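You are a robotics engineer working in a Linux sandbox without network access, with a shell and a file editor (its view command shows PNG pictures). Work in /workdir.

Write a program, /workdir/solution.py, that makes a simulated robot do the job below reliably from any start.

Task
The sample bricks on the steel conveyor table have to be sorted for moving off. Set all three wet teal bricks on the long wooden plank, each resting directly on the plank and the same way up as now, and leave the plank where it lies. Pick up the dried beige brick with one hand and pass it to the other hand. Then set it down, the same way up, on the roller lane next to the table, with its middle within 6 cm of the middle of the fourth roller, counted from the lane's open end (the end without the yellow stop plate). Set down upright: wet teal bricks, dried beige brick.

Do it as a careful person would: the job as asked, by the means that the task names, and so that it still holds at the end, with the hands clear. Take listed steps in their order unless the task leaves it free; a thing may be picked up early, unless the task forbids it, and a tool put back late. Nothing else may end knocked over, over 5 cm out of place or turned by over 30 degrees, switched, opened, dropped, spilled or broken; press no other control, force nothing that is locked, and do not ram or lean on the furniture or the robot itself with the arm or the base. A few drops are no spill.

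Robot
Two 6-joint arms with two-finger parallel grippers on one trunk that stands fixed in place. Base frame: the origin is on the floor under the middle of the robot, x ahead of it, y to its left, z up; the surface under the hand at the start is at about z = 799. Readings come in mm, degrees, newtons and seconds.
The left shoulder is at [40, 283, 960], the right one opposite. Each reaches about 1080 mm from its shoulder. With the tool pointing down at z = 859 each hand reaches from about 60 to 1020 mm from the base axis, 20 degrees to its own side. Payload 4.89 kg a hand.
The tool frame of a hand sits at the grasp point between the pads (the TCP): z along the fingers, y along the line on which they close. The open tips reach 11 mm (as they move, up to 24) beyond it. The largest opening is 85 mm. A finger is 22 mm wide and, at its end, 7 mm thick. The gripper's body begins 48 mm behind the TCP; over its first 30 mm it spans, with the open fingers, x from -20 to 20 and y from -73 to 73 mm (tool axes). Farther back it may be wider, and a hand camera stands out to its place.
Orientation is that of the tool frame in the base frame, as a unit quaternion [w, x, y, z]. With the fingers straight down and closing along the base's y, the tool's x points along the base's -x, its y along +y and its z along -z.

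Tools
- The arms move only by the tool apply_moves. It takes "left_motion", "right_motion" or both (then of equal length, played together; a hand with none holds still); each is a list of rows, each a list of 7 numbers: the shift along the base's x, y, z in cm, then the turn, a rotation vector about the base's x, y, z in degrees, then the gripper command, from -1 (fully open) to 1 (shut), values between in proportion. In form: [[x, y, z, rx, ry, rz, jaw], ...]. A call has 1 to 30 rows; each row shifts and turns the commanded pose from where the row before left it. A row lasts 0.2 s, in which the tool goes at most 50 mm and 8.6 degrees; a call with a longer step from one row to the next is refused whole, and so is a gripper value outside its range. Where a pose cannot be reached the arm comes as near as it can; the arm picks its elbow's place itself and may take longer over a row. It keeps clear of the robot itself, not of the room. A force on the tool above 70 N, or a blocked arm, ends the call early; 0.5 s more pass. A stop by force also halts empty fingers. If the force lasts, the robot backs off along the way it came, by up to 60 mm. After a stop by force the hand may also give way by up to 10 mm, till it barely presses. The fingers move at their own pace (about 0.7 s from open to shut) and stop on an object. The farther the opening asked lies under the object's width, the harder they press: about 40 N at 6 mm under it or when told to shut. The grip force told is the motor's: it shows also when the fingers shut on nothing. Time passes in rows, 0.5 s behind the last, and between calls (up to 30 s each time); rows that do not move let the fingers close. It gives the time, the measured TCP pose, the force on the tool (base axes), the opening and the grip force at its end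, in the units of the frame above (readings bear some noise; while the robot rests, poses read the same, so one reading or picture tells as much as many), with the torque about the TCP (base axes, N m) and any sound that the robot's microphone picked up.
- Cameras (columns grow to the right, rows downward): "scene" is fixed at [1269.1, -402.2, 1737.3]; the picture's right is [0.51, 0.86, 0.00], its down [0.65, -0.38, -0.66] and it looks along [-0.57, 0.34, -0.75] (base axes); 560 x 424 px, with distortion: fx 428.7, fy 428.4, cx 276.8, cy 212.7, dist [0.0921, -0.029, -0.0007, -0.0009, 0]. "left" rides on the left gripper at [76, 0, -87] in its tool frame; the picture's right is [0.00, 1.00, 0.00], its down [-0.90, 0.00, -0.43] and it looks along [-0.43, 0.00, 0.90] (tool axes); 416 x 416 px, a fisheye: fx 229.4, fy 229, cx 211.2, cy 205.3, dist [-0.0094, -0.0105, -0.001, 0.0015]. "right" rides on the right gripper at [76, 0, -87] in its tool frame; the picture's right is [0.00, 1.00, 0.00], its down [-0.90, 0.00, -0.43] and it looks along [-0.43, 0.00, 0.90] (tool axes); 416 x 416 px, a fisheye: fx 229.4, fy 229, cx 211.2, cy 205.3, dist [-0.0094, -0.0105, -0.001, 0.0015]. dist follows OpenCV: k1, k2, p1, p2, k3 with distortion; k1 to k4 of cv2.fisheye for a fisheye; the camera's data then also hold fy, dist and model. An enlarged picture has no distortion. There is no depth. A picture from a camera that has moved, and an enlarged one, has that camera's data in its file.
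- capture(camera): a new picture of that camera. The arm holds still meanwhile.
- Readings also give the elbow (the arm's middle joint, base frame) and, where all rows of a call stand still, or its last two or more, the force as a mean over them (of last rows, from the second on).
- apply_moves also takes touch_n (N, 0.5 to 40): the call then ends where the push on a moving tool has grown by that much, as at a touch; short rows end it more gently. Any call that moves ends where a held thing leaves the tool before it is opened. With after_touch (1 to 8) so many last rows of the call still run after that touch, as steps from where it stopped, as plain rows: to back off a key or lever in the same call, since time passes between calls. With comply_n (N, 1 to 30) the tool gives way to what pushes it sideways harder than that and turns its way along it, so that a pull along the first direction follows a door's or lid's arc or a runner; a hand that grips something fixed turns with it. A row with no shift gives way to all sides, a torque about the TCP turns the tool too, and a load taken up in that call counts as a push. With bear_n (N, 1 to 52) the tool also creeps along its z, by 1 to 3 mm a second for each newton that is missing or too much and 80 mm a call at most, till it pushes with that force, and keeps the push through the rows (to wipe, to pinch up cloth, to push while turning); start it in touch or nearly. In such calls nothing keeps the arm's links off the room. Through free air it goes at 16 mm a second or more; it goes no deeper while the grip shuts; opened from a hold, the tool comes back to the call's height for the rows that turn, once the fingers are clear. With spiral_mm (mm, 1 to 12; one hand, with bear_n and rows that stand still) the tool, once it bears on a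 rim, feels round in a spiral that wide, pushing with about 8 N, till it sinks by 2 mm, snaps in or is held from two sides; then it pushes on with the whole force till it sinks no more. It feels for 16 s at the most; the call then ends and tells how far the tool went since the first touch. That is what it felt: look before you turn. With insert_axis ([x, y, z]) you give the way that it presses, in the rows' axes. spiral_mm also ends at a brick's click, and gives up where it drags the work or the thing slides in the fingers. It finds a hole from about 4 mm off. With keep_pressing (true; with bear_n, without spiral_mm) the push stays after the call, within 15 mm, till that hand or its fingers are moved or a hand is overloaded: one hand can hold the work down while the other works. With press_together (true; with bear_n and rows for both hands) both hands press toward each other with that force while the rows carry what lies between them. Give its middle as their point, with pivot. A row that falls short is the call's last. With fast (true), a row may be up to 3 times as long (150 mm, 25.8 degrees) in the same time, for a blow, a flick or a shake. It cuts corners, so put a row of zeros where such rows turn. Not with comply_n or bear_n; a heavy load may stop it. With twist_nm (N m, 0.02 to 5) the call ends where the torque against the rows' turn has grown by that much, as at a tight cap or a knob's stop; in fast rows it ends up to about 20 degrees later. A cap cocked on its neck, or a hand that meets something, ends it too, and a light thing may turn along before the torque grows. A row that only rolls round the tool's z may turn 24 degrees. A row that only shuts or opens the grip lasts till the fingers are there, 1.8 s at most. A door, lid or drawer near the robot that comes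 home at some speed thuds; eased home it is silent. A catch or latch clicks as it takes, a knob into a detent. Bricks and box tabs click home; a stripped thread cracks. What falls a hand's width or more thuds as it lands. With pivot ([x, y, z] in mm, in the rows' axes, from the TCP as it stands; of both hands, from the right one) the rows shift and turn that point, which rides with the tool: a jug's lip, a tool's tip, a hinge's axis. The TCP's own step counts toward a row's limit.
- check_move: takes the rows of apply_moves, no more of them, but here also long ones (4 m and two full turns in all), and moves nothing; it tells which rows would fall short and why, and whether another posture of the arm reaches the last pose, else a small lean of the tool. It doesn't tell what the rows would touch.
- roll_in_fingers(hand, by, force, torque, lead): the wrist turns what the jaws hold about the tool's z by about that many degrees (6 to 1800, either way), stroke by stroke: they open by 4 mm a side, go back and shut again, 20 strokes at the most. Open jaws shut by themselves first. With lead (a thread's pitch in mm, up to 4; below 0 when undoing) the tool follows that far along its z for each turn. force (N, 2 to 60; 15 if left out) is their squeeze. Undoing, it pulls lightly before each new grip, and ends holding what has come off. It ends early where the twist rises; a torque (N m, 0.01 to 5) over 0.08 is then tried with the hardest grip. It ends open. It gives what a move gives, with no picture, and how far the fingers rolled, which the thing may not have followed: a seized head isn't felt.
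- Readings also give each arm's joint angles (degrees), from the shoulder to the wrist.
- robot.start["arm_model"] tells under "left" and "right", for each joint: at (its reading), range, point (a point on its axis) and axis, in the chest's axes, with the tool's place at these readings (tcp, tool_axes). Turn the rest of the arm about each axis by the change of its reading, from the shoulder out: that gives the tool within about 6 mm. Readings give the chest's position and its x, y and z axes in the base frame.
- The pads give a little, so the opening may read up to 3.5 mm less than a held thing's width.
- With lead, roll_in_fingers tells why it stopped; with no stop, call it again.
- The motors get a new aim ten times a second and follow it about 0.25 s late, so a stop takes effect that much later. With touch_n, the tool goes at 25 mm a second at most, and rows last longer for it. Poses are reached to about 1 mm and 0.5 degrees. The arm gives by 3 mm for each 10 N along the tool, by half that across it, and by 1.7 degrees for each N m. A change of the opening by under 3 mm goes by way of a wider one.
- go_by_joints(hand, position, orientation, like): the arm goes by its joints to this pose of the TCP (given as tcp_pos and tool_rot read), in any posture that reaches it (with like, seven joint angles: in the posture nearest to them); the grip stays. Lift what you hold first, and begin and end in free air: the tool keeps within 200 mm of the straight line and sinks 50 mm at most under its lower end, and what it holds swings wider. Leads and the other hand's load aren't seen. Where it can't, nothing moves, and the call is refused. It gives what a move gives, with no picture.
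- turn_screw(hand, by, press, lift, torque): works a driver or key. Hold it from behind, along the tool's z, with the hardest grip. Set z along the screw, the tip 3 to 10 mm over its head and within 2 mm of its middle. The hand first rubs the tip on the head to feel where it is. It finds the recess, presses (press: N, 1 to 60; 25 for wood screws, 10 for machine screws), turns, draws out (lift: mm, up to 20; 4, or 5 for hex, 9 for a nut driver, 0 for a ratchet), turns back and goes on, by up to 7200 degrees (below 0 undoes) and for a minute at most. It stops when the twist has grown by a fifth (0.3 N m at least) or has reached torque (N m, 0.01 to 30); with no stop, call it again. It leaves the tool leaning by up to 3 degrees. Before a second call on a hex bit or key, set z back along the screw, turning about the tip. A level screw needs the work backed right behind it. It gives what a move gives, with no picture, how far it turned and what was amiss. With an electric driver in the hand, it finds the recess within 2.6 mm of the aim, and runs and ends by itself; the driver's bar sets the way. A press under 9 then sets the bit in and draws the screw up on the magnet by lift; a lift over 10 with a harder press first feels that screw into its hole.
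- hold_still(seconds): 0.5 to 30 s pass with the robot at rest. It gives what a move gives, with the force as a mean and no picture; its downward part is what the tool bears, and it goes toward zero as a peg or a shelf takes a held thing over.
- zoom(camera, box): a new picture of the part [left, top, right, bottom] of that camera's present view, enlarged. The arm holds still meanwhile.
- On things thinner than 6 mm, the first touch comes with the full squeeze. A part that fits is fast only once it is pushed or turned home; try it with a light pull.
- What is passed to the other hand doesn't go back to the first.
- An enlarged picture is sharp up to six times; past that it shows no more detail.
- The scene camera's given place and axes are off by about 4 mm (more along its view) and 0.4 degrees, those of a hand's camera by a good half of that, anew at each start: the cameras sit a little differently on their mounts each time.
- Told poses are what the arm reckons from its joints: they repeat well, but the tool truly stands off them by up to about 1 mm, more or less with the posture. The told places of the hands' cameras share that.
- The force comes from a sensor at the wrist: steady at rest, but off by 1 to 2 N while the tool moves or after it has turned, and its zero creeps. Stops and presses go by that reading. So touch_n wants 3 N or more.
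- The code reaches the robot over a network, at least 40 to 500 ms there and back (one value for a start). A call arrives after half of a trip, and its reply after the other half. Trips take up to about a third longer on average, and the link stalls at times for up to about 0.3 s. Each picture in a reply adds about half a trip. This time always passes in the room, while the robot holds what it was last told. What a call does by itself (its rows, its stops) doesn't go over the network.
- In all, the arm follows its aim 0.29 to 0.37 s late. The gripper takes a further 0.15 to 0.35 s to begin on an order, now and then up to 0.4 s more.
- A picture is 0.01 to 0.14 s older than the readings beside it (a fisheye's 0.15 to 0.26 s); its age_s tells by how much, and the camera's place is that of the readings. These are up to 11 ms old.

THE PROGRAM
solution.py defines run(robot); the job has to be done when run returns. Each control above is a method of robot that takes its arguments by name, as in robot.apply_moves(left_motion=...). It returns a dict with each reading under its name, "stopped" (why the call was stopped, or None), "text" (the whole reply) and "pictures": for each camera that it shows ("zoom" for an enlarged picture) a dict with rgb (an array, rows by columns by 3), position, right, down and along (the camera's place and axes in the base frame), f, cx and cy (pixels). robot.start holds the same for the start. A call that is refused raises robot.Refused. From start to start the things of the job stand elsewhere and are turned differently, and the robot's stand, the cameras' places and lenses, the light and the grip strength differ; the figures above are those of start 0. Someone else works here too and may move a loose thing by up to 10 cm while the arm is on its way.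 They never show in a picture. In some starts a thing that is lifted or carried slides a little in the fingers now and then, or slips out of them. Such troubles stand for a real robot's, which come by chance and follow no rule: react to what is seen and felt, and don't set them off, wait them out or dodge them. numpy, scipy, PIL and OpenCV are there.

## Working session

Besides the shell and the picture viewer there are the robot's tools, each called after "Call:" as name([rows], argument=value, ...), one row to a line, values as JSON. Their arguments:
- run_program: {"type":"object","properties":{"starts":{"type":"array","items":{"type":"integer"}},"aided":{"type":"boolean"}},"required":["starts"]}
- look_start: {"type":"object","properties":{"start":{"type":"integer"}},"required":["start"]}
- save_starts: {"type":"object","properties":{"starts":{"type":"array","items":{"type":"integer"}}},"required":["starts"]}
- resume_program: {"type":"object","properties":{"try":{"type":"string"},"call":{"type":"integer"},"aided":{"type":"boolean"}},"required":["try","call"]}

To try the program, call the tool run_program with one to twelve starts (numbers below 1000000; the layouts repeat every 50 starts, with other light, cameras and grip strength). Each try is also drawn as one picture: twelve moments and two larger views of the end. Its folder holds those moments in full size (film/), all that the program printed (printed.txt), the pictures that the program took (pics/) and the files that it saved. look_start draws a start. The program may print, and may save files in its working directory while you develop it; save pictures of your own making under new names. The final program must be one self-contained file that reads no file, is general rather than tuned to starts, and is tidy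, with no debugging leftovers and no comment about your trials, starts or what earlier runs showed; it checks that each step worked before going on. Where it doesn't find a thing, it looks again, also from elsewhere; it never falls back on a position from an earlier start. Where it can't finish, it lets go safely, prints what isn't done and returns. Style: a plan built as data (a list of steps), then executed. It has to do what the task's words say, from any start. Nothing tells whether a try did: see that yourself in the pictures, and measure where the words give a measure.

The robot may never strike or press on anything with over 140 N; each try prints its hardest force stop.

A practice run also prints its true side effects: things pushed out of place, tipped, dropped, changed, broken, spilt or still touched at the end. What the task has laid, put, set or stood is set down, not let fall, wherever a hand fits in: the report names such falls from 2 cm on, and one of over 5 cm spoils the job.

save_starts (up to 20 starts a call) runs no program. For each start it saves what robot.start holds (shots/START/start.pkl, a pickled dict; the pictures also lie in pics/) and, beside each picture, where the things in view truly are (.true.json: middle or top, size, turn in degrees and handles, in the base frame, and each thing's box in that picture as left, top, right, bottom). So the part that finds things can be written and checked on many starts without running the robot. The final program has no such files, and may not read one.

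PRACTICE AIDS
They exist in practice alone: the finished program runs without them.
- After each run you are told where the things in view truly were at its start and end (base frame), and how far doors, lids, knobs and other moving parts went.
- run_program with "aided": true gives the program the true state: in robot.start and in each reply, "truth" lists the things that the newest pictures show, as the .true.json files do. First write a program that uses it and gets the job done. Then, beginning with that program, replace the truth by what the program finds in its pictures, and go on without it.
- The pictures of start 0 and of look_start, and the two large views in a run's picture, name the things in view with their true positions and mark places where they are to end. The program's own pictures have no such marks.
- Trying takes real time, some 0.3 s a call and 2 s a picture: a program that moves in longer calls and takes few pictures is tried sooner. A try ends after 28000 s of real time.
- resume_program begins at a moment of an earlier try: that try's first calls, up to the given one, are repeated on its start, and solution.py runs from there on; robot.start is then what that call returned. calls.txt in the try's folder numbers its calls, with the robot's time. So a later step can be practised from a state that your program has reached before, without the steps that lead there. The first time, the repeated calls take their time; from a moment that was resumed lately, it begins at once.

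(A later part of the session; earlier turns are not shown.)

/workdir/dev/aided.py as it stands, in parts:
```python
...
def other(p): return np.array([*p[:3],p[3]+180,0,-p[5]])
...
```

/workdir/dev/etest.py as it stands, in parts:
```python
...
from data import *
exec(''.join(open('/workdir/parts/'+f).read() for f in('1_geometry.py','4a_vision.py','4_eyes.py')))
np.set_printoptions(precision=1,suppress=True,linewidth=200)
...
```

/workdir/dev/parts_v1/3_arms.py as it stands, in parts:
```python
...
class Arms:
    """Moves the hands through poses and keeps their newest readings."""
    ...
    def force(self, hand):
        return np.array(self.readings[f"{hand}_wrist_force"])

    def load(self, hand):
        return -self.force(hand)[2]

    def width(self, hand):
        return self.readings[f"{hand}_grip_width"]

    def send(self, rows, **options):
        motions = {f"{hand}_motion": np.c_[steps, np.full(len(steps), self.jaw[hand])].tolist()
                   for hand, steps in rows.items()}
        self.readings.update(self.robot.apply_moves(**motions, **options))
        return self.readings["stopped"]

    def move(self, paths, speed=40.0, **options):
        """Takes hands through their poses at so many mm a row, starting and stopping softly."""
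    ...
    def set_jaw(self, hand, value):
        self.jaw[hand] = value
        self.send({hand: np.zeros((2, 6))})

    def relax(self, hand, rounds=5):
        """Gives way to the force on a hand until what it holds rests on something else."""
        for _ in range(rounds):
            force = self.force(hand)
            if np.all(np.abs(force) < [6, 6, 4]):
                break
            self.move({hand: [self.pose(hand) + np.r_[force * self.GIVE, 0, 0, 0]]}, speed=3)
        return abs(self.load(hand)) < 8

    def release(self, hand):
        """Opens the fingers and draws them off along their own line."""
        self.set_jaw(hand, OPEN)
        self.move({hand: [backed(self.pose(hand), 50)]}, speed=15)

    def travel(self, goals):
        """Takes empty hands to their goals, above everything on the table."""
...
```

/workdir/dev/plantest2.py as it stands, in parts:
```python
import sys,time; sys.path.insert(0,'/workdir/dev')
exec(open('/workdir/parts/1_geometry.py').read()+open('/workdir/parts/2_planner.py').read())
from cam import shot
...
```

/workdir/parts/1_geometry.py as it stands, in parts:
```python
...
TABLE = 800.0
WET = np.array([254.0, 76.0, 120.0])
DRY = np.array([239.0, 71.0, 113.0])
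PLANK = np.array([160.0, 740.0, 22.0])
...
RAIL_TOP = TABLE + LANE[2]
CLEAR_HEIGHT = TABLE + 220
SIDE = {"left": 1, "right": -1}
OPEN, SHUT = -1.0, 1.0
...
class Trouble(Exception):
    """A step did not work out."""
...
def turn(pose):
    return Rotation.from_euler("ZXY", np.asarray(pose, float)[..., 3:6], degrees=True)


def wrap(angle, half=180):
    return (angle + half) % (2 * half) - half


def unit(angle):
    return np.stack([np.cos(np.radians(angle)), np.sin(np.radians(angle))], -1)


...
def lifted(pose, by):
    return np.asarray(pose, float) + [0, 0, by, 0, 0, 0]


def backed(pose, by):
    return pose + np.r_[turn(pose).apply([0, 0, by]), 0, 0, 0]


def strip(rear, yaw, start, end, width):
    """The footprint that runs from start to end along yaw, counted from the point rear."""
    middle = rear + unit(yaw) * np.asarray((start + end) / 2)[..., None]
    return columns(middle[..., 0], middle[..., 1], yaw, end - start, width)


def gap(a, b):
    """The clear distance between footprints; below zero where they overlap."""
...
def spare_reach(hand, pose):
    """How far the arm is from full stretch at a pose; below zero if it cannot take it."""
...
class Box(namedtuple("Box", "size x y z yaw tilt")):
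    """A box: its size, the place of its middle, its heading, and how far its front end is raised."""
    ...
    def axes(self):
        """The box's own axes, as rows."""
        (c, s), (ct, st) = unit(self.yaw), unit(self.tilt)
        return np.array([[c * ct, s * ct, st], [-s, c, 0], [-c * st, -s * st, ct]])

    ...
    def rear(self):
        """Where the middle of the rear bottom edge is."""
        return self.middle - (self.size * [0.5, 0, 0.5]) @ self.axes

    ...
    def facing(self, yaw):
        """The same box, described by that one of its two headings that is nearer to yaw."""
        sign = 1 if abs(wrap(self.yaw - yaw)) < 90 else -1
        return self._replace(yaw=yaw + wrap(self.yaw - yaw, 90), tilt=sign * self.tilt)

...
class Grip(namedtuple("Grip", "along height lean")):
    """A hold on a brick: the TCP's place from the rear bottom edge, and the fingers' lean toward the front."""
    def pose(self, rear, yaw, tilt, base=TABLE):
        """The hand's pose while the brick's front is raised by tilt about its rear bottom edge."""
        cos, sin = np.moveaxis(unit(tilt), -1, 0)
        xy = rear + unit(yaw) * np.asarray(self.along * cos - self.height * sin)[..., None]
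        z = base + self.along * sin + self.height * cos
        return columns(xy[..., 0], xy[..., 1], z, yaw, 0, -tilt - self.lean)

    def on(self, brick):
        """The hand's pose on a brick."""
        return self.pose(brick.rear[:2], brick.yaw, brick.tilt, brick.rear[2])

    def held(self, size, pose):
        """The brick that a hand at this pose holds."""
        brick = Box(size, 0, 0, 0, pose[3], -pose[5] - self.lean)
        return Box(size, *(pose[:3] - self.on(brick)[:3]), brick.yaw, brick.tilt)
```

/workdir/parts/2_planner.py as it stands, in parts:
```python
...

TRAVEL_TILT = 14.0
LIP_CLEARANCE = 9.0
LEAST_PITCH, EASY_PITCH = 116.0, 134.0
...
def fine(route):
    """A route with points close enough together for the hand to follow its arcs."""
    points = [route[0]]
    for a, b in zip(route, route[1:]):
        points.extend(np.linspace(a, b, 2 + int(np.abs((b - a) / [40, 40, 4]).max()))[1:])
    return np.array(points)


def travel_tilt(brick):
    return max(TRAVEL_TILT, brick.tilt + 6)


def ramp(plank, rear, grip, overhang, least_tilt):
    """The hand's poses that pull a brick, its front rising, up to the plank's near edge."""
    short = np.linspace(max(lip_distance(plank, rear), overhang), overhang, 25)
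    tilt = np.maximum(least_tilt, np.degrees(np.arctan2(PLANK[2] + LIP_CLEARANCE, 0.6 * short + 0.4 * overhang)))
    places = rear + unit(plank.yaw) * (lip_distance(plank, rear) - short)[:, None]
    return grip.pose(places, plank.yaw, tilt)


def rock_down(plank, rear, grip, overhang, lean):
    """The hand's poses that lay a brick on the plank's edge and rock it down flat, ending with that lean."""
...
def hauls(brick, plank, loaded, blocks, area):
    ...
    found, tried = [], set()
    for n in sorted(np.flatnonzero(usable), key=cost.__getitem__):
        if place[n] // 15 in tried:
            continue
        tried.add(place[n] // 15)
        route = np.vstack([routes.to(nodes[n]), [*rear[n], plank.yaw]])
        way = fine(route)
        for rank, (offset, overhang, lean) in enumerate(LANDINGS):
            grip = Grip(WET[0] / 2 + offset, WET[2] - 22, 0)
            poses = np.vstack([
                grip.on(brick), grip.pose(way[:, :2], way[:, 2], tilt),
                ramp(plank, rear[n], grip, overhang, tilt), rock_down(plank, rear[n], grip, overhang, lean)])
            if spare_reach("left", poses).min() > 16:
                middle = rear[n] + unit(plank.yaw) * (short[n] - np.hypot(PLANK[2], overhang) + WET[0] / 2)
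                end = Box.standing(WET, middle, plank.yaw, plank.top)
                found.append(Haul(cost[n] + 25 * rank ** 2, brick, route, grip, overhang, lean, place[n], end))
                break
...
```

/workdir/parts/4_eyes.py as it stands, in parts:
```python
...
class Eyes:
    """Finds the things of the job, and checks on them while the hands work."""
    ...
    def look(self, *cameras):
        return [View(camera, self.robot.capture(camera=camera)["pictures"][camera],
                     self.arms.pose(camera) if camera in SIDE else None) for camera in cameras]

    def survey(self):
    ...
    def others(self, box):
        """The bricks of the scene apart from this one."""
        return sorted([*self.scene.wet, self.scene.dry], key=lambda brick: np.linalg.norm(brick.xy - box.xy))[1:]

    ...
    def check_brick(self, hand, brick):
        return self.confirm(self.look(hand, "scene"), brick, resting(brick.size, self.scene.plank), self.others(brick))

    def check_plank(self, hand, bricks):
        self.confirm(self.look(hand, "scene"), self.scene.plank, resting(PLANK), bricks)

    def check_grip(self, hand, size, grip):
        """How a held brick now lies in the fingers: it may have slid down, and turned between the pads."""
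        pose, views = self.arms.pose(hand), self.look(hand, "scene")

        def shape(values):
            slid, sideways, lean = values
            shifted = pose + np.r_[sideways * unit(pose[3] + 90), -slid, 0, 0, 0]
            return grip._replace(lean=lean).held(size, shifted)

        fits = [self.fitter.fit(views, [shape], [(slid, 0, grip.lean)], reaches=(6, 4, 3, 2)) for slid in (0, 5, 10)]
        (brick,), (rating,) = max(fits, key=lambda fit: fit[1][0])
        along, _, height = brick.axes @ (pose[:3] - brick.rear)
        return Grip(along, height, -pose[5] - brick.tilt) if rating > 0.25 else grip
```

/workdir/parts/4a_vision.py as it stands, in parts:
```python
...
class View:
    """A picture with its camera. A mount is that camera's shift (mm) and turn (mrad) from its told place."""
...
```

```bash
cd /workdir/parts; python3 - <<'E'
def sub(f,a,b):
    s=open(f).read(); assert s.count(a)==1,(f,a,s.count(a)); open(f,'w').write(s.replace(a,b))
e='4_eyes.py'
sub(e,"def check_grip(self, hand, size, grip):","def check_grip(self, hand, size, grip, *cameras):")
sub(e,'self.look(hand, "scene")\n\n        def shape','self.look(hand, "scene", *cameras)\n\n        def shape')
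sub('2_planner.py',"WET[2] - 22, 0)","WET[2] - GRIP_DEPTH, 0)")
sub('2_planner.py',"TRAVEL_TILT = 14.0\n","GRIP_DEPTH = 25.0\nTRAVEL_TILT = 14.0\n")
a='3_arms.py'
sub(a,'''            self.move({hand: [self.pose(hand) + np.r_[force * self.GIVE, 0, 0, 0]]}, speed=3)
        return abs(self.load(hand)) < 8
''','''            with suppress(Trouble):
                self.move({hand: [self.pose(hand) + np.r_[force * self.GIVE, 0, 0, 0]]}, speed=3)
''')
sub(a,'''    def send(self''','''    def holds(self, hand):
        return self.jaw[hand] == SHUT and self.width(hand) > DRY[1] - 6

    def send(self''')
sub(a,"    def width(self, hand):","    def width(self, hand):")
E
cat > 0_head.py <<'E'
"""Sets three wet bricks on a plank, and passes a dried brick from hand to hand onto a roller lane.

The things are found by fitting boxes to the cameras' pictures. PLAN, at the end of
this file, lists the steps; the first one that is not yet done is always taken next.
"""
E
cat > 5_steps.py <<'E'
# ---------------------------------------------------------------- the job
# The dried brick is gripped beside its middle, so that there is room for both hands. The
# fingers point at its middle, and it is carried tilted so that it hangs straight below them.

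HANG = Grip(along=100.0, height=94.0, lean=27.0)
CARRY_GAP = 22.0
LEAST_DEPTH = 11.0


def hanging(xy, yaw, tilt, lowest):
    """The dried brick with its front end lowered by tilt."""
    brick = Box(DRY, *xy, 0, yaw, -tilt)
    return brick._replace(z=lowest - brick.bottom)


class Job:
    def __init__(self, robot):
        self.arms = Arms(robot)
        self.eyes = Eyes(robot, self.arms)
        self.scene = None
        self.known_table = np.zeros((0, 2))
        self.grips = {}
        self.passed = False

    @property
    def loaded(self):
        return [brick for brick in self.scene.wet if brick.bottom > TABLE + PLANK[2] / 2]

    @property
    def delivered(self):
        return self.passed and not self.grips and np.linalg.norm(self.scene.dry.xy - self.scene.roller) < 40

    def look_over(self):
        scene = self.scene = self.eyes.survey()
        corners = np.vstack([box.corners[:, :2] for box in (*scene.wet, scene.plank)])
        beside_lane = scene.lane.corners[:, 0].min(), scene.plank.y
        points = np.vstack([self.known_table, corners, scene.dry.corners[:, :2].clip([-np.inf, corners[:, 1].min()]),
                            beside_lane])
        self.known_table = np.array([points.min(0), points.max(0)])

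    # -- holding

    def take_hold(self, hand, brick, grip):
        """Closes a hand on a resting brick, looking at it twice on the way. Returns the brick as last seen."""
        self.arms.travel({hand: backed(grip.on(brick), 130)})
        brick = self.eyes.check_brick(hand, brick)
        self.arms.move({hand: [backed(grip.on(brick), 50)]})
        brick = self.eyes.check_brick(hand, brick)
        self.close_on(hand, brick, grip)
        return brick

    def close_on(self, hand, brick, grip):
        self.arms.move({hand: [backed(grip.on(brick), 36), grip.on(brick)]}, speed=5, touch_n=7)
        self.arms.set_jaw(hand, SHUT)
        if abs(self.arms.width(hand) - brick.size[1]) > 5:
            raise Trouble("the fingers did not close on the brick")
        self.grips[hand] = grip

    def require_load(self, hand, least):
        if not self.arms.holds(hand) or self.arms.load(hand) < least:
            raise Trouble("the brick no longer hangs in the hand")

    def check_grip(self, hand, size, least_depth, *cameras):
        grip = self.grips[hand] = self.eyes.check_grip(hand, size, self.grips[hand], *cameras)
        if size[2] - grip.height < least_depth:
            raise Trouble("the brick has slid to the finger tips and needs a new grip")
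        return grip

    def persist(self, hand, size, motion):
        """Makes a motion with a held brick. A slide in the fingers stops it; it goes on with the grip as it is then."""
        for _ in range(5):
            with suppress(Trouble):
                return motion(self.grips[hand])
            self.require_load(hand, 0)
            self.check_grip(hand, size, -np.inf)
        raise Trouble("the hand keeps being stopped")

    def put_down(self, hand):
        self.arms.relax(hand, rounds=25)
        self.arms.release(hand)
        self.grips.pop(hand, None)

    def let_go(self):
        """Draws empty hands off first, then sets down what is still held."""
        arms = self.arms
        holders = sorted(filter(arms.holds, SIDE), key=lambda hand: -abs(arms.pose(hand)[5]))
        for hand in [hand for hand in SIDE if hand not in holders] + holders:
            with suppress(Trouble):
                if hand in holders[-1:]:
                    self.put_down(hand)
                elif arms.jaw[hand] == SHUT or arms.pose(hand)[2] < CLEAR_HEIGHT + 100:
                    arms.release(hand)
        self.grips.clear()

    # -- the wet bricks

    def load_wet_brick(self):
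        """Wheels one more wet brick up to the plank and over its edge, and rocks it down onto it."""
        scene, arms, hand = self.scene, self.arms, "left"
        waiting = [brick for brick in scene.wet if brick.bottom < TABLE + PLANK[2] / 2]
        plan = plan_hauls(waiting, self.loaded, scene.plank, [scene.dry, scene.lane], self.known_table + [[-3], [0]])
        if not plan:
            raise Trouble("no way leads to a free place on the plank")
        haul, tilt = plan[0], travel_tilt(plan[0].brick)
        brick = self.take_hold(hand, haul.brick, haul.grip)

        rise = np.linspace(brick.tilt, tilt, 5)
        arms.move({hand: [lifted(haul.grip.pose(brick.rear[:2], brick.yaw, t), min(t, 5)) for t in rise]}, speed=7)
        self.require_load(hand, 12)
        way = fine(haul.route + np.r_[brick.rear[:2] - haul.route[0, :2], 0])
        for leg in np.array_split(way, math.ceil(len(way) / 14)):
            arms.move({hand: self.grips[hand].pose(leg[:, :2], leg[:, 2], tilt)}, speed=14)
            self.require_load(hand, 12)
            grip = self.check_grip(hand, WET, LEAST_DEPTH)

        self.eyes.check_plank(hand, [*self.eyes.others(brick), grip.held(WET, arms.pose(hand))])
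        arms.move({hand: ramp(scene.plank, way[-1, :2], grip, haul.overhang, tilt)}, speed=12)
        self.require_load(hand, 12)
        arms.move({hand: rock_down(scene.plank, way[-1, :2], grip, haul.overhang, haul.lean)}, speed=7)
        self.put_down(hand)

    # -- the dried brick

    def carry(self, hand, xy, yaw, lowest, speed=12):
        """Takes the hanging brick to a place."""
        self.persist(hand, DRY, lambda grip: self.arms.move(
            {hand: [grip.on(hanging(xy, yaw, grip.lean, lowest))]}, speed))
        self.require_load(hand, 22)

    def lift_dried_brick(self):
        """The left hand picks the brick up; once it has been passed on, only the right one does."""
        hand, wanted = ("right", 0) if self.passed else ("left", -90)
        options = []
        for yaw in (wrap(self.scene.dry.yaw), wrap(self.scene.dry.yaw + 180)):
            brick = self.scene.dry.facing(yaw)
            poses = HANG.on(brick), backed(HANG.on(brick), 130), HANG.on(hanging(brick.xy, yaw, HANG.lean, RAIL_TOP))
            if spare_reach(hand, poses).min() > 16:
                camera = strip(brick.xy, yaw, -170, 0, 80)
                crowded = min(gap(camera, other.footprint) for other in self.scene.wet) < 10
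                options.append((crowded, abs(yaw - wanted), yaw))
        if not options:
            raise Trouble("the dried brick is out of reach")
        brick = self.take_hold(hand, self.scene.dry.facing(min(options)[2]), HANG)
        rise = [HANG.on(hanging(brick.xy, brick.yaw, t, TABLE)) for t in np.linspace(0, HANG.lean, 7)]
        self.arms.move({hand: rise}, speed=6)
        self.carry(hand, brick.xy, brick.yaw, TABLE + CARRY_GAP - 8, speed=3)
        self.check_grip(hand, DRY, 5)

    def pass_dried_brick(self):
        """The hands meet low over the free front of the table, hold the brick together, and swing it over."""
        arms, scene = self.arms, self.scene
        limit = min(box.corners[:, 0].min() for box in (*scene.wet, scene.plank)) - 165
        brick = self.grips["left"].held(DRY, arms.pose("left"))
        self.carry("left", (min(brick.x, limit), brick.y), brick.yaw, TABLE + CARRY_GAP)
        self.carry("left", (min(limit, 560), scene.lane.y + 400), -90, TABLE + CARRY_GAP)

        brick = self.check_grip("left", DRY, 3).held(DRY, arms.pose("left")).facing(90)
        arms.travel({"right": backed(HANG.on(brick), 130)})
        arms.move({"right": [backed(HANG.on(brick), 55)]})
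        self.require_load("left", 22)
        brick = self.check_grip("left", DRY, 0, "right").held(DRY, arms.pose("left")).facing(90)
        self.close_on("right", brick, HANG)

        def swing(_):
            angles = np.linspace(0, -arms.pose("right")[5], 13)
            swings = Rotation.from_rotvec(angles[:, None] * brick.axes[1], degrees=True)
            arms.move({hand: np.c_[brick.middle + swings.apply(arms.pose(hand)[:3] - brick.middle),
                                   (swings * turn(arms.pose(hand))).as_euler("ZXY", degrees=True)]
                       for hand in SIDE}, speed=14)

        self.persist("right", DRY, swing)
        arms.relax("left")
        self.require_load("right", 18)
        arms.release("left")
        del self.grips["left"]
        self.passed = True
        arms.move({"left": [backed(arms.pose("left"), 80), [520, 450, 1250, 0, 0, 0]]})
        self.require_load("right", 22)

    def set_on_lane(self):
        """Carries the brick over the lane's rail, sets its low end on the rollers and lowers the other one."""
        arms, hand, goal = self.arms, "right", self.scene.roller
        brick = self.grips[hand].held(DRY, arms.pose(hand))
        beside = brick.x, min(brick.y, goal[1] + 340)
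        self.carry(hand, beside, 0, TABLE + CARRY_GAP)
        grip = self.check_grip(hand, DRY, 5)
        self.carry(hand, beside, 0, RAIL_TOP + CARRY_GAP, speed=3)

        def toe_at_goal(tilt):
            return goal + [DRY[0] / 2 + 4 - unit(tilt) @ [DRY[0], -DRY[2]] / 2, 0]

        self.carry(hand, toe_at_goal(grip.lean), 0, RAIL_TOP + CARRY_GAP)
        self.carry(hand, toe_at_goal(grip.lean), 0, TABLE + 12, speed=4)
        grip = self.check_grip(hand, DRY, -np.inf)
        tilts = np.linspace(grip.lean, 0, 7)
        arms.move({hand: [grip.on(hanging(toe_at_goal(t), 0, t, TABLE + 2)) for t in tilts]}, speed=6)
        self.put_down(hand)


Step = namedtuple("Step", "what action is_done")

PLAN = [
    Step("set the first wet brick on the plank", Job.load_wet_brick, lambda job: len(job.loaded) >= 1),
    Step("set the second wet brick on the plank", Job.load_wet_brick, lambda job: len(job.loaded) >= 2),
    Step("set the third wet brick on the plank", Job.load_wet_brick, lambda job: len(job.loaded) >= 3),
    Step("pick up the dried brick", Job.lift_dried_brick, lambda job: job.grips or job.delivered),
    Step("pass the dried brick to the other hand", Job.pass_dried_brick, lambda job: job.passed),
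    Step("set the dried brick on the lane's fourth roller", Job.set_on_lane, lambda job: job.delivered),
]
SPARE_TURNS = 18


def run(robot):
    job, to_do = Job(robot), PLAN
    for _ in range(len(PLAN) + SPARE_TURNS):
        try:
            if not job.grips:
                job.look_over()
            to_do = [step for step in PLAN if not step.is_done(job)]
            if not to_do:
                return
            to_do[0].action(job)
        except (Trouble, robot.Refused) as trouble:
            print(f"While trying to {to_do[0].what}: {trouble}")
            job.let_go()
    job.let_go()
    print("Not done:", "; ".join(step.what for step in to_do))
E
cat > 9_dev.py <<'E'


# ---- development hooks
import pickle, sys
np.set_printoptions(precision=1, suppress=True, linewidth=220)
LOG = []
TRACE = None
_print = print
def trace(*a): _print(*a, file=TRACE, flush=True)
def print(*a): trace('!!', *a); _print(*[str(x)[:130] for x in a])
def _look(self, *cameras):
    out = []; tag = sys._getframe(1).f_code.co_name
    for cam in cameras:
        rep = self.robot.capture(camera=cam); arms = self.arms
        LOG.append(dict(tag=tag, cam=cam, pic=rep['pictures'][cam], truth=rep.get('truth'), pose={h: arms.pose(h) for h in SIDE}, t=arms.readings['time_s'], width={h: arms.width(h) for h in SIDE}))
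        out.append(View(cam, rep['pictures'][cam], arms.pose(cam) if cam in SIDE else None))
    return out
Eyes.look = _look
def _near(xy, n=8):
    tr = [t for e in LOG[:-n-1:-1] for t in e['truth'] or [] if 'brick' in t['name'] or 'plank' in t['name']]
    return min(tr, key=lambda t: np.linalg.norm(np.array(t['centre'][:2]) - xy) // 25) if tr else None
def _fmt(b):
    t = _near(b.xy)
    return f"{b.middle} y{b.yaw:.0f}" + (f" t{b.tilt:.0f}" if b.tilt else '') + (f" e{np.linalg.norm(b.middle - t['centre']):.0f}" if t else '')
_make_out = Eyes.make_out
def make_out(self, views):
    m = _make_out(self, views); s = self.scene
    trace(f"{self.arms.readings['time_s']:.0f} survey", 'MISSING ' + m if m else ' | '.join(map(_fmt, [*s.wet, s.dry, s.plank])) + f' r4 {s.roller}')
    return m
Eyes.make_out = make_out
_check_grip = Eyes.check_grip
def check_grip(self, hand, size, grip, *c):
    g = _check_grip(self, hand, size, grip, *c); p = self.arms.pose(hand); t = _near(g.held(size, p).xy, 2); txt = ''
    if t:
        T = Box(size, *t['centre'], p[3], t['tilt'] * (1 if size is WET else -1)); a, _, z = T.axes @ (p[:3] - T.rear); txt = f"true {np.array([a, z, -p[5] - T.tilt])}"
    trace('   grip', hand, np.array(g), 'KEPT' if g is grip else '', txt)
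    return g
Eyes.check_grip = check_grip
_plan_hauls = plan_hauls
def plan_hauls(*a):
    P = _plan_hauls(*a)
    trace('   plan', [f"c{p.cost:.0f} y{p.brick.y:.0f} {p.brick.yaw:.0f}>{p.place:.0f} n{len(p.route)} o{p.overhang} l{p.lean}" for p in P])
    return P
_send = Arms.send
def send(self, rows, **options):
    out = _send(self, rows, **options); l = self.readings
    f = sys._getframe(1)
    while f.f_code.co_name in ('move', 'set_jaw', 'travel', '<lambda>', 'persist'): f = f.f_back
    for h in rows:
        if self.jaw[h] == SHUT or out:
            p = self.pose(h); txt = ''
            tr = [t for t in l.get('truth') or [] if 'brick' in t['name']]
            if tr:
                t = min(tr, key=lambda t: np.linalg.norm(t['centre'] - p[:3]))
                txt = f"| {np.array(t['centre'], int)} y{t['yaw']:.0f} t{t['tilt']} in {turn(p).inv().apply(t['centre'] - p[:3]).round().astype(int)}"
            trace(f"{l['time_s']:.0f} {f.f_code.co_name[:8]} {h[0]}", p.round().astype(int), 'F', self.force(h).round().astype(int), 'w', l[h + '_grip_width'], 'g', round(l[h + '_grasp_force']), txt, ('STOP ' + out[:110]) if out else '')
    return out
Arms.send = send
_run = run
def run(robot):
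    global TRACE
    TRACE = open('trace.txt', 'w')
    try: _run(robot)
    finally: TRACE.close(); pickle.dump(dict(start=robot.start, log=LOG), open('log.pkl', 'wb'))
E
cat > ../dev/build.sh <<'E'
cd /workdir/parts
case $1 in
 dev) cat 0_head.py 1_geometry.py 2_planner.py 3_arms.py 4a_vision.py 4_eyes.py 5_steps.py 9_dev.py;;
 final) cat 0_head.py 1_geometry.py 2_planner.py 3_arms.py 4a_vision.py 4_eyes.py 5_steps.py;;
esac > ../solution.py
python3 -B -c "import sys; sys.path.insert(0,'..'); import solution"
E
rm 4_eyes_truth.py; sh ../dev/build.sh dev; python3 -m pyflakes ../solution.py 2>&1 | head; wc -l ../solution.py
```

```text
python3.13: No module named pyflakes
1126 ../solution.py
```

Call:
run_program(starts=[9,14], aided=true)

```text
start 9: the program ran to its end; ended at 533 s after 256 calls; force stops 0; side effects: none; picture: runs/013_start9/film.png
truly, at the start (base frame, mm): wet brick middle [721.0, 218.0, 860.0], turned -178.0 degrees; wooden plank middle [988.0, 300.0, 811.0], turned 0.0 degrees; wet brick middle [728.0, -10.0, 860.0], turned 0.0 degrees; wet brick middle [693.0, 92.0, 860.0], turned 177.0 degrees; dried brick middle [763.0, 596.0, 856.0], turned 159.0 degrees; roller lane top [620.0, -330.0, 800.0], turned -90.0 degrees; fourth lane roller middle [657.0, -330.0, 780.0], turned to 0.0 degrees (shut 0.0, open 360.0); third lane roller middle [613.0, -330.0, 780.0], turned to 0.0 degrees (shut 0.0, open 360.0); fifth lane roller middle [701.0, -330.0, 780.0], turned to 0.0 degrees (shut 0.0, open 360.0); second lane roller middle [569.0, -330.0, 780.0], turned to 0.0 degrees (shut 0.0, open 360.0); sixth lane roller middle [745.0, -330.0, 780.0], turned to 0.0 degrees (shut 0.0, open 360.0); first lane roller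 middle [525.0, -330.0, 780.0], turned to 0.0 degrees (shut 0.0, open 360.0); seventh lane roller middle [789.0, -330.0, 780.0], turned to 0.0 degrees (shut 0.0, open 360.0); eighth lane roller middle [833.0, -330.0, 780.0], turned to 0.0 degrees (shut 0.0, open 360.0); ninth lane roller middle [877.0, -330.0, 780.0], turned to 0.0 degrees (shut 0.0, open 360.0); tenth lane roller middle [921.0, -330.0, 780.0], turned to 0.0 degrees (shut 0.0, open 360.0)
truly, at the end (base frame, mm): wet brick middle [964.0, 243.0, 882.0], turned 180.0 degrees; wooden plank middle [989.0, 300.0, 811.0], turned 0.0 degrees; wet brick middle [962.0, 378.0, 882.0], turned 0.0 degrees; wet brick middle [933.0, 122.0, 882.0], turned 180.0 degrees; dried brick middle [657.0, -327.0, 856.0], turned 0.0 degrees
truly, parts that move: fourth lane roller turns from 0 (shut) to 360 (open) degrees: 0 at the start, 0 to 0 on the way, -0 at the end; third lane roller turns from 0 (shut) to 360 (open) degrees: 0 at the start, 0 to 0 on the way, -0 at the end; fifth lane roller turns from 0 (shut) to 360 (open) degrees: 0 at the start, 0 to 0 on the way, -0 at the end; second lane roller turns from 0 (shut) to 360 (open) degrees: 0 at the start, 0 to 0 on the way, -0 at the end; sixth lane roller turns from 0 (shut) to 360 (open) degrees: 0 at the start, 0 to 0 on the way, -0 at the end; first lane roller turns from 0 (shut) to 360 (open) degrees: 0 at the start, 0 to 0 on the way, -0 at the end; seventh lane roller turns from 0 (shut) to 360 (open) degrees: 0 at the start, 0 to 0 on the way, -0 at the end; eighth lane roller turns from 0 (shut) to 360 (open) degrees: 0 at the start, 0 to 0 on the way, -0 at the end
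While trying to set the third wet brick on the plank: the brick has slid to the finger tips and needs a new grip
While trying to pass the dried brick to the other hand: the brick has slid to the finger tips and needs a new grip
While trying to set the dried brick on the lane's fourth roller: the brick no longer hangs in the hand

start 14: the program ran to its end; ended at 388 s after 172 calls; force stops 2, the hardest at 70 N; side effects: none; picture: runs/013_start14/film.png
truly, at the start (base frame, mm): wet brick middle [551.0, 561.0, 860.0], turned -142.0 degrees; wooden plank middle [795.0, 380.0, 811.0], turned -178.0 degrees; wet brick middle [578.0, 143.0, 860.0], turned 91.0 degrees; wet brick middle [559.0, 364.0, 860.0], turned 177.0 degrees; dried brick middle [525.0, 835.0, 856.0], turned 162.0 degrees; roller lane top [520.0, -330.0, 800.0], turned -90.0 degrees; third lane roller middle [513.0, -330.0, 780.0], turned to 0.0 degrees (shut 0.0, open 360.0); fourth lane roller middle [557.0, -330.0, 780.0], turned to 0.0 degrees (shut 0.0, open 360.0); second lane roller middle [469.0, -330.0, 780.0], turned to 0.0 degrees (shut 0.0, open 360.0); fifth lane roller middle [601.0, -330.0, 780.0], turned to 0.0 degrees (shut 0.0, open 360.0); first lane roller middle [425.0, -330.0, 780.0], turned to 0.0 degrees (shut 0.0, open 360.0); sixth lane roller middle [645.0, -330.0, 780.0], turned to 0.0 degrees (shut 0.0, open 360.0); seventh lane roller middle [689.0, -330.0, 780.0], turned to 0.0 degrees (shut 0.0, open 360.0); eighth lane roller middle [733.0, -330.0, 780.0], turned to 0.0 degrees (shut 0.0, open 360.0); ninth lane roller middle [777.0, -330.0, 780.0], turned to 0.0 degrees (shut 0.0, open 360.0); tenth lane roller middle [821.0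, -330.0, 780.0], turned to 0.0 degrees (shut 0.0, open 360.0)
truly, at the end (base frame, mm): wet brick middle [771.0, 514.0, 882.0], turned -178.0 degrees; wooden plank middle [796.0, 380.0, 811.0], turned -178.0 degrees; wet brick middle [777.0, 238.0, 882.0], turned -178.0 degrees; wet brick middle [771.0, 379.0, 882.0], turned -178.0 degrees; dried brick middle [562.0, -331.0, 856.0], turned 0.0 degrees; first lane roller middle [425.0, -330.0, 780.0], turned to 0.1 degrees (shut 0.0, open 360.0); second lane roller middle [469.0, -330.0, 780.0], turned to 0.1 degrees (shut 0.0, open 360.0)
truly, parts that move: third lane roller turns from 0 (shut) to 360 (open) degrees: 0 at the start, 0 to 0.1 on the way, 0.1 at the end; fourth lane roller turns from 0 (shut) to 360 (open) degrees: 0 at the start, 0 to 0.1 on the way, 0.1 at the end; second lane roller turns from 0 (shut) to 360 (open) degrees: 0 at the start, 0 to 0.1 on the way, 0.1 at the end; fifth lane roller turns from 0 (shut) to 360 (open) degrees: 0 at the start, 0 to 0.1 on the way, 0.1 at the end; first lane roller turns from 0 (shut) to 360 (open) degrees: 0 at the start, 0 to 0.1 on the way, 0.1 at the end; sixth lane roller turns from 0 (shut) to 360 (open) degrees: 0 at the start, 0 to 0.1 on the way, 0.1 at the end; seventh lane roller turns from 0 (shut) to 360 (open) degrees: 0 at the start, 0 to 0.1 on the way, 0.1 at the end; eighth lane roller turns from 0 (shut) to 360 (open) degrees: 0 at the start, 0 to 0.1 on the way, 0.1 at the end
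```

```bash
cd /workdir; ls; ls runs; wc -l parts/*; cat runs/013_start9/printed.txt; cat runs/013_start9/trace.txt | cut -c1-220 | head -300
```

```text
dev
parts
pics
runs
shots
solution.py
start0
003_start0
004_start0
005_start1
005_start9
006_start0
006_start1
006_start2
006_start3
006_start4
006_start5
006_start6
006_start9
007_start1
008_start1
009_start1
010_start3
011_start14
011_start2
011_start22
011_start5
011_start6
011_start9
012_start50
012_start51
012_start54
012_start57
012_start58
012_start59
012_start60
012_start61
012_start63
012_start65
012_start66
012_start67
013_start14
013_start9
    5 parts/0_head.py
  188 parts/1_geometry.py
  191 parts/2_planner.py
   83 parts/3_arms.py
  121 parts/4_eyes.py
  247 parts/4a_vision.py
  227 parts/5_steps.py
   64 parts/9_dev.py
 1126 total
While trying to set the third wet brick on the plank: the brick has slid to the finger tips and needs a new grip
While trying to pass the dried brick to the other hand: the brick has slid to the finger tips and needs a new grip
While trying to set the dried brick on the lane's fourth roller: the brick no longer hangs in the hand
12 survey [722.3 218.5 860. ] y2 e1 | [729.4  -9.  860. ] y0 e2 | [694.6  92.3 860. ] y-3 e2 | [763.7 597.3 856.5] y-21 e2 | [991.2 301.8 811. ] y-0 e4 r4 [ 660. -328.]
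   plan ['c724 y219 2>-60 n7 o72 l26', 'c1673 y92 -3>-180 n7 o92 l28', 'c1640 y-9 0>72 n12 o72 l26']
34 close_on l [794 221 895   2   0   0] F [0 1 0] w 75.9 g 23 | [721 218 860] y-178 t0 in [-74   0 -35] 
38 load_wet l [764 220 940   2   0 -13] F [ -3   0 -28] w 75.9 g 23 | [701 218 888] y-178 t13 in [-73   0 -36] 
42 load_wet l [842 273 947  16   0 -15] F [  2   0 -21] w 75.9 g 23 | [781 255 887] y-164 t13 in [-77  -1 -41] 
   grip left [201.1 104.    1.9]  true [202.7 103.7   1.8]
46 load_wet l [920 243 947   0   0 -16] F [ -4   0 -28] w 75.9 g 23 | [856 243 885] y180 t12 in [-78   0 -43] 
   grip left [201.7 106.8   3.7]  true [202.3 107.4   3.6]
50 load_wet l [982 242 976  -1   0 -26] F [ -4  -1 -28] w 75.9 g 23 | [929 242 904] y179 t22 in [-79  -1 -41] 
54 load_wet l [1038  243  934    0    0  -26] F [  1  -1 -13] w 75.9 g 23 | [963 243 882] y180 t1 in [-90   0 -13] 
56 relax l [1039  243  932    0    0  -26] F [ 3 -1 -9] w 75.9 g 23 | [964 243 882] y180 t0 in [-89   0 -12] 
57 relax l [1039  243  932    0    0  -27] F [ 2 -2 -3] w 75.9 g 23 | [964 243 882] y180 t0 in [-89   0 -11] 
74 survey [695.   92.1 860. ] y-3 e2 | [965.5 244.  882. ] y-0 e2 | [729.7  -9.4 860. ] y0 e2 | [763.8 597.4 856.5] y-21 e2 | [992.4 302.  811. ] y-0 e4 r4 [ 660. -328.]
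   plan ['c1610 y92 -3>-179 n6 o92 l28', 'c1642 y-9 0>72 n12 o72 l26']
95 close_on l [748  89 895  -3   0   0] F [ 0 -4  2] w 75.9 g 23 | [693  92 860] y177 t0 in [-55   0 -35] 
99 load_wet l [718  93 935  -3   0 -13] F [ -4   0 -30] w 75.9 g 23 | [673  95 887] y177 t13 in [-55   0 -37] 
104 load_wet l [640 178 939  31   0 -15] F [  1  -1 -25] w 75.9 g 23 | [602 156 887] y-149 t13 in [-56   0 -39] 
   grip left [180.2 100.4   2.1]  true [181.5 100.6   1.7]
109 load_wet l [697 124 942   0   0 -16] F [  1  -1 -25] w 75.9 g 23 | [651 124 884] y-180 t12 in [-60   0 -43] 
   grip left [181.5 107.2   5. ]  true [183.7 107.3   4. ]
117 load_wet l [956 123 958   0   0 -23] F [ -8   0 -26] w 75.9 g 22 | [905 123 882] y180 t10 in [-76   0 -50] 
121 load_wet l [996 122 948   0   0 -29] F [-18   1   0] w 75.9 g 23 | [932 122 882] y180 t0 in [-88  -1 -26] 
122 relax l [997 122 948   0   0 -29] F [-8  0  0] w 75.9 g 23 | [932 122 882] y180 t0 in [-88  -1 -26] 
124 relax l [997 122 948   0   0 -29] F [-2 -2  2] w 75.9 g 23 | [932 122 882] y180 t0 in [-88   0 -26] 
141 survey [965.7 244.2 882. ] y-0 e2 | [934.6 123.5 882. ] y-0 e2 | [730.1  -9.5 860. ] y0 e2 | [763.7 597.7 856.5] y-21 e2 | [992.7 302.1 811. ] y-0 e4 r4 [ 660. -328.]
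   plan ['c1641 y-10 0>72 n10 o72 l26']
161 close_on l [803 -10 896   0   0   0] F [ 1 -5  0] w 75.9 g 22 | [728 -10 860] y0 t0 in [-75   0 -36] 
165 load_wet l [773  -7 940   1   0 -13] F [ -4  -1 -29] w 75.9 g 23 | [708  -8 887] y1 t13 in [-75  -1 -37] 
170 load_wet l [666  81 943  32   0 -15] F [  1  -1 -24] w 75.9 g 22 | [611  48 887] y32 t13 in [-76   0 -38] 
   grip left [200.3 100.9   2. ]  true [202.  100.2   1.6]
176 load_wet l [568 191 948  76   0 -16] F [  0  -6 -25] w 75.9 g 23 | [553 129 888] y76 t13 in [-77   0 -40] 
   grip left [201.3 105.4   3. ]  true [201.4 104.1   2.9]
184 load_wet l [679 454 949  64   0 -17] F [ -2  -6 -26] w 75.9 g 22 | [651 397 886] y64 t13 in [-79  -1 -41] 
   grip left [201.3 105.4   3.8]  true [202.8 105.7   3.9]
189 load_wet l [790 398 951  27   0 -17] F [ -4  -3 -26] w 75.9 g 23 | [733 368 885] y27 t12 in [-81   0 -43] 
   grip left [202.5 110.9   5.1]  true [203.8 110.9   5.4]
!! While trying to set the third wet brick on the plank: the brick has slid to the finger tips and needs a new grip
192 relax l [792 399 948  27   0 -18] F [  4   2 -19] w 75.9 g 23 | [735 369 883] y27 t11 in [-81  -1 -42] 
193 relax l [794 400 944  27   0 -18] F [  7   2 -16] w 75.9 g 23 | [735 370 880] y27 t10 in [-82   0 -40] 
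195 relax l [795 401 938  27   0 -18] F [  6   1 -19] w 75.9 g 23 | [735 370 876] y27 t8 in [-83   0 -38] 
197 relax l [796 401 933  27   0 -18] F [  6   2 -18] w 75.9 g 23 | [735 369 872] y27 t6 in [-84  -1 -36] 
198 relax l [796 400 926  27   0 -18] F [  5   2 -19] w 75.9 g 23 | [734 369 868] y27 t4 in [-84   0 -34] 
200 relax l [797 401 921  27   0 -18] F [  6   0 -19] w 75.9 g 23 | [733 369 864] y27 t2 in [-86   0 -32] 
202 relax l [798 401 915  27   0 -18] F [  7   1 -20] w 75.9 g 23 | [733 368 860] y27 t0 in [-86   0 -30] 
204 relax l [797 401 915  27   0 -19] F [-1  2 -5] w 75.9 g 23 | [733 368 860] y27 t0 in [-86   0 -29] 
205 relax l [797 401 915  27   0 -19] F [ 1  2 -4] w 75.9 g 23 | [733 368 860] y27 t0 in [-86   0 -29] 
223 survey [934.8 123.3 882. ] y-0 e2 | [965.8 244.1 882. ] y-0 e2 | [733.8 369.2 860. ] y27 e1 | [763.7 597.8 856.5] y-21 e2 | [992.1 302.2 811. ] y0 e4 r4 [ 660. -328.]
   plan ['c708 y369 27>75 n4 o72 l26']
242 close_on l [800 402 896  27   0   0] F [ 3 -3  1] w 75.9 g 23 | [733 368 860] y27 t0 in [-75   0 -36] 
245 load_wet l [770 390 941  27   0 -13] F [ -4  -2 -27] w 75.9 g 23 | [713 360 887] y27 t13 in [-75   0 -37] 
251 load_wet l [923 378 944   0   0 -15] F [  2   1 -23] w 75.9 g 23 | [859 378 887] y0 t13 in [-76   0 -39] 
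   grip left [200.1  99.7   1.5]  true [201.9 101.    1.6]
255 load_wet l [982 377 967   0   0 -24] F [ -5   0 -29] w 75.9 g 23 | [927 377 901] y0 t21 in [-77  -1 -38] 
259 load_wet l [1036  378  928    0    0  -26] F [ -8   1 -20] w 75.9 g 23 | [962 378 882] y0 t0 in [-87   0  -8] 
260 relax l [1037  378  927    0    0  -27] F [ 1  2 -8] w 75.9 g 23 | [962 378 882] y0 t0 in [-87   0  -6] 
262 relax l [1037  378  927    0    0  -27] F [ 3 -2 -2] w 75.9 g 23 | [962 378 882] y0 t0 in [-87   0  -6] 
279 survey [963.4 379.7 882. ] y0 e2 | [934.9 123.3 882. ] y-0 e2 | [965.8 244.3 882. ] y0 e2 | [763.5 597.7 856.5] y-21 e2 | [991.7 302.  811. ] y0 e3 r4 [ 660. -328.]
300 close_on l [745 603 894 -21   0 -27] F [-7 -6  2] w 71.3 g 23 | [763 596 856] y159 t0 in [  0   0 -43] 
307 lift_dri l [766 598 946 -21   0  -1] F [  1   1 -30] w 71.3 g 22 | [766 597 899] y159 t22 in [  0  -1 -47] 
310 carry l [764 598 960 -21   0   0] F [  1   1 -30] w 71.3 g 23 | [764 598 913] y159 t23 in [  0   0 -48] 
   grip left [100.1  93.8  23.5]  true [101.1 100.3  22.9]
315 carry l [640 598 961 -21   0   0] F [  1   0 -30] w 71.3 g 23 | [639 598 899] y159 t23 in [ -1   0 -62] 
321 carry l [600 336 967 -56   0   0] F [  0   2 -31] w 71.3 g 22 | [600 335 898] y124 t22 in [  1   0 -69] 
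326 carry l [560  73 969 -90   0   0] F [  0   2 -32] w 71.3 g 22 | [560  72 898] y90 t20 in [  2  -1 -71] 
   grip left [ 93.7 111.2  20.1]  true [ 94.3 121.7  19.8]
!! While trying to pass the dried brick to the other hand: the brick has slid to the finger tips and needs a new grip
329 relax l [561  75 962 -90   0   0] F [  0   4 -27] w 71.3 g 23 | [561  71 891] y90 t18 in [  4   0 -71] 
331 relax l [561  74 954 -90   0   0] F [  1   4 -28] w 71.3 g 23 | [561  66 883] y90 t13 in [  9   0 -71] 
333 relax l [561  76 945 -90   0   0] F [  0   4 -24] w 71.3 g 23 | [561  63 874] y90 t9 in [ 13   0 -71] 
335 relax l [561  76 939 -90   0   0] F [  0   4 -26] w 71.3 g 23 | [561  60 868] y90 t6 in [ 16   0 -71] 
338 relax l [562  75 942 -90   1   0] F [ 0  2 -2] w 18.2 g 1 | [561  56 856] y91 t0 in [ 19  -2 -86] STOP stopped in row 5 (left hand): the held thing left the tool; the commanded pose is now the measured one
354 survey [963.6 379.9 882. ] y0 e2 | [934.9 123.4 882. ] y-0 e2 | [966.1 244.2 882. ] y-0 e2 | [562.9  56.  856.5] y-89 e2 | [992.6 302.1 811. ] y-0 e4 r4 [ 660. -328.]
376 close_on l [561  75 894 -89   0 -27] F [-5  0  0] w 71.3 g 22 | [561  56 856] y91 t0 in [  0   0 -43] 
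383 lift_dri l [565  57 946 -89   0   0] F [  1   0 -30] w 71.3 g 23 | [565  57 897] y91 t22 in [  0   0 -49] 
386 carry l [563  56 962 -89   0   0] F [  0   0 -30] w 71.3 g 23 | [562  56 903] y91 t22 in [  0   0 -59] 
   grip left [ 94.5 106.4  23.6]  true [ 97.6 111.   21.8]
388 carry l [563  56 978 -89   0   0] F [  0   0 -31] w 71.3 g 23 | [563  56 919] y91 t22 in [  0   0 -59] 
390 carry l [560  75 978 -90   0   0] F [  0   0 -30] w 71.3 g 22 | [560  74 918] y90 t22 in [  1   0 -60] 
   grip left [ 94.1 107.5  23.4]  true [ 96.7 111.4  22. ]
   grip left [ 93.4 109.   22.8]  true [ 96.8 111.2  22. ]
404 close_on r [560  38 945  90   0 -50] F [-1  0  0] w 71.6 g 23 | [560  74 918] y90 t22 in [  2   0 -45] 
409 swing l [560 119 956 -90   0 -49] F [ -1  -2 -17] w 71.3 g 23 | [560  77 911] y90 t20 in [ -7   0 -61] 
409 swing r [560  70 956  90   0  -1] F [  2   1 -16] w 71.3 g 23 | [560  77 911] y90 t20 in [  7   0 -46] 
410 relax l [560 119 954 -90   0 -49] F [-2 -3 -9] w 71.3 g 23 | [560  77 908] y90 t20 in [ -7   0 -62] 
412 relax l [560 119 952 -90   0 -50] F [ 1 -2 -4] w 71.3 g 23 | [559  77 907] y90 t20 in [ -7  -1 -61] 
414 relax l [559 119 951 -90   0 -50] F [ 2 -1 -2] w 71.3 g 23 | [559  77 906] y90 t20 in [ -7   0 -61] 
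428 carry r [560  41 969  45   0   0] F [  2   1 -32] w 71.3 g 22 | [561  42 910] y45 t29 in [  2   0 -59] 
434 carry r [560  11 978   0   0   0] F [  3   2 -31] w 71.3 g 22 | [560  11 917] y0 t30 in [  0   0 -61] 
   grip right [99.7 94.8 22.5]  true [ 89.  109.9  30.1]
437 carry r [556  12 992   0   0   0] F [  4   2 -32] w 71.3 g 23 | [556  12 931] y0 t30 in [  0   0 -61] 
441 carry r [ 622 -154 1006    0    0    0] F [ 3  1 -1] w 32.3 g 2 | [574 -84 856] y11 t0 in [ -49   68 -150] STOP stopped in row 18 (right hand): the held thing left the tool; the commanded pose is now the measured one
!! While trying to set the dried brick on the lane's fourth roller: the brick no longer hangs in the hand
458 survey [963.7 379.8 882. ] y0 e2 | [935.1 123.3 882. ] y-0 e2 | [966.  244.3 882. ] y-0 e2 | [575.7 -84.8 856.5] y11 e2 | [992.8 302.  811. ] y-0 e4 r4 [ 660. -328.]
477 close_on r [556 -88 895  11   0 -27] F [-2  3  0] w 71.6 g 23 | [573 -84 856] y11 t0 in [ -2   0 -42] 
483 lift_dri r [577 -87 946  11   0   0] F [ -1   0 -32] w 71.3 g 22 | [576 -87 898] y11 t22 in [ -1   0 -48] 
486 carry r [577 -85 961  11   0   0] F [  0   0 -31] w 71.3 g 23 | [576 -85 912] y11 t21 in [ -1   0 -49] 
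   grip right [99.7 94.6 23.4]  true [102.6 102.8  21.1]
489 carry r [576 -85 964   0   0   0] F [  0   0 -32] w 71.3 g 23 | [575 -85 914] y0 t21 in [ -1   0 -50] 
   grip right [98.5 97.7 21.1]  true [103.7 104.   19.8]
493 carry r [575 -84 994   0   0   0] F [  0   1 -32] w 71.3 g 23 | [575 -84 944] y0 t20 in [  0   0 -50] 
499 carry r [ 688 -328  995    0    0    0] F [  0   0 -32] w 71.3 g 23 | [ 687 -328  932] y0 t20 in [  0   0 -63] 
503 carry r [ 688 -328  954    0    0    0] F [ -1   1 -30] w 71.3 g 22 | [ 687 -327  891] y0 t19 in [ -1   1 -63] 
   grip right [ 94.2 109.9  19.7]  true [ 99.4 116.6  19. ]
509 set_on_l r [ 639 -327  918    0    0  -20] F [  3   3 -13] w 71.3 g 23 | [ 660 -327  856] y0 t0 in [ -1   0 -65] 
510 relax r [ 639 -327  918    0    0  -20] F [ 3 -1 -2] w 71.3 g 23 | [ 660 -327  856] y0 t0 in [ -1   0 -66] 
532 survey [963.6 380.  882. ] y0 e3 | [935.1 123.4 882. ] y-0 e3 | [966.2 244.4 882. ] y-0 e3 | [ 659.6 -327.6  856.5] y0 e3 | [992.4 302.  811. ] y-0 e4 r4 [ 660. -328.]
```

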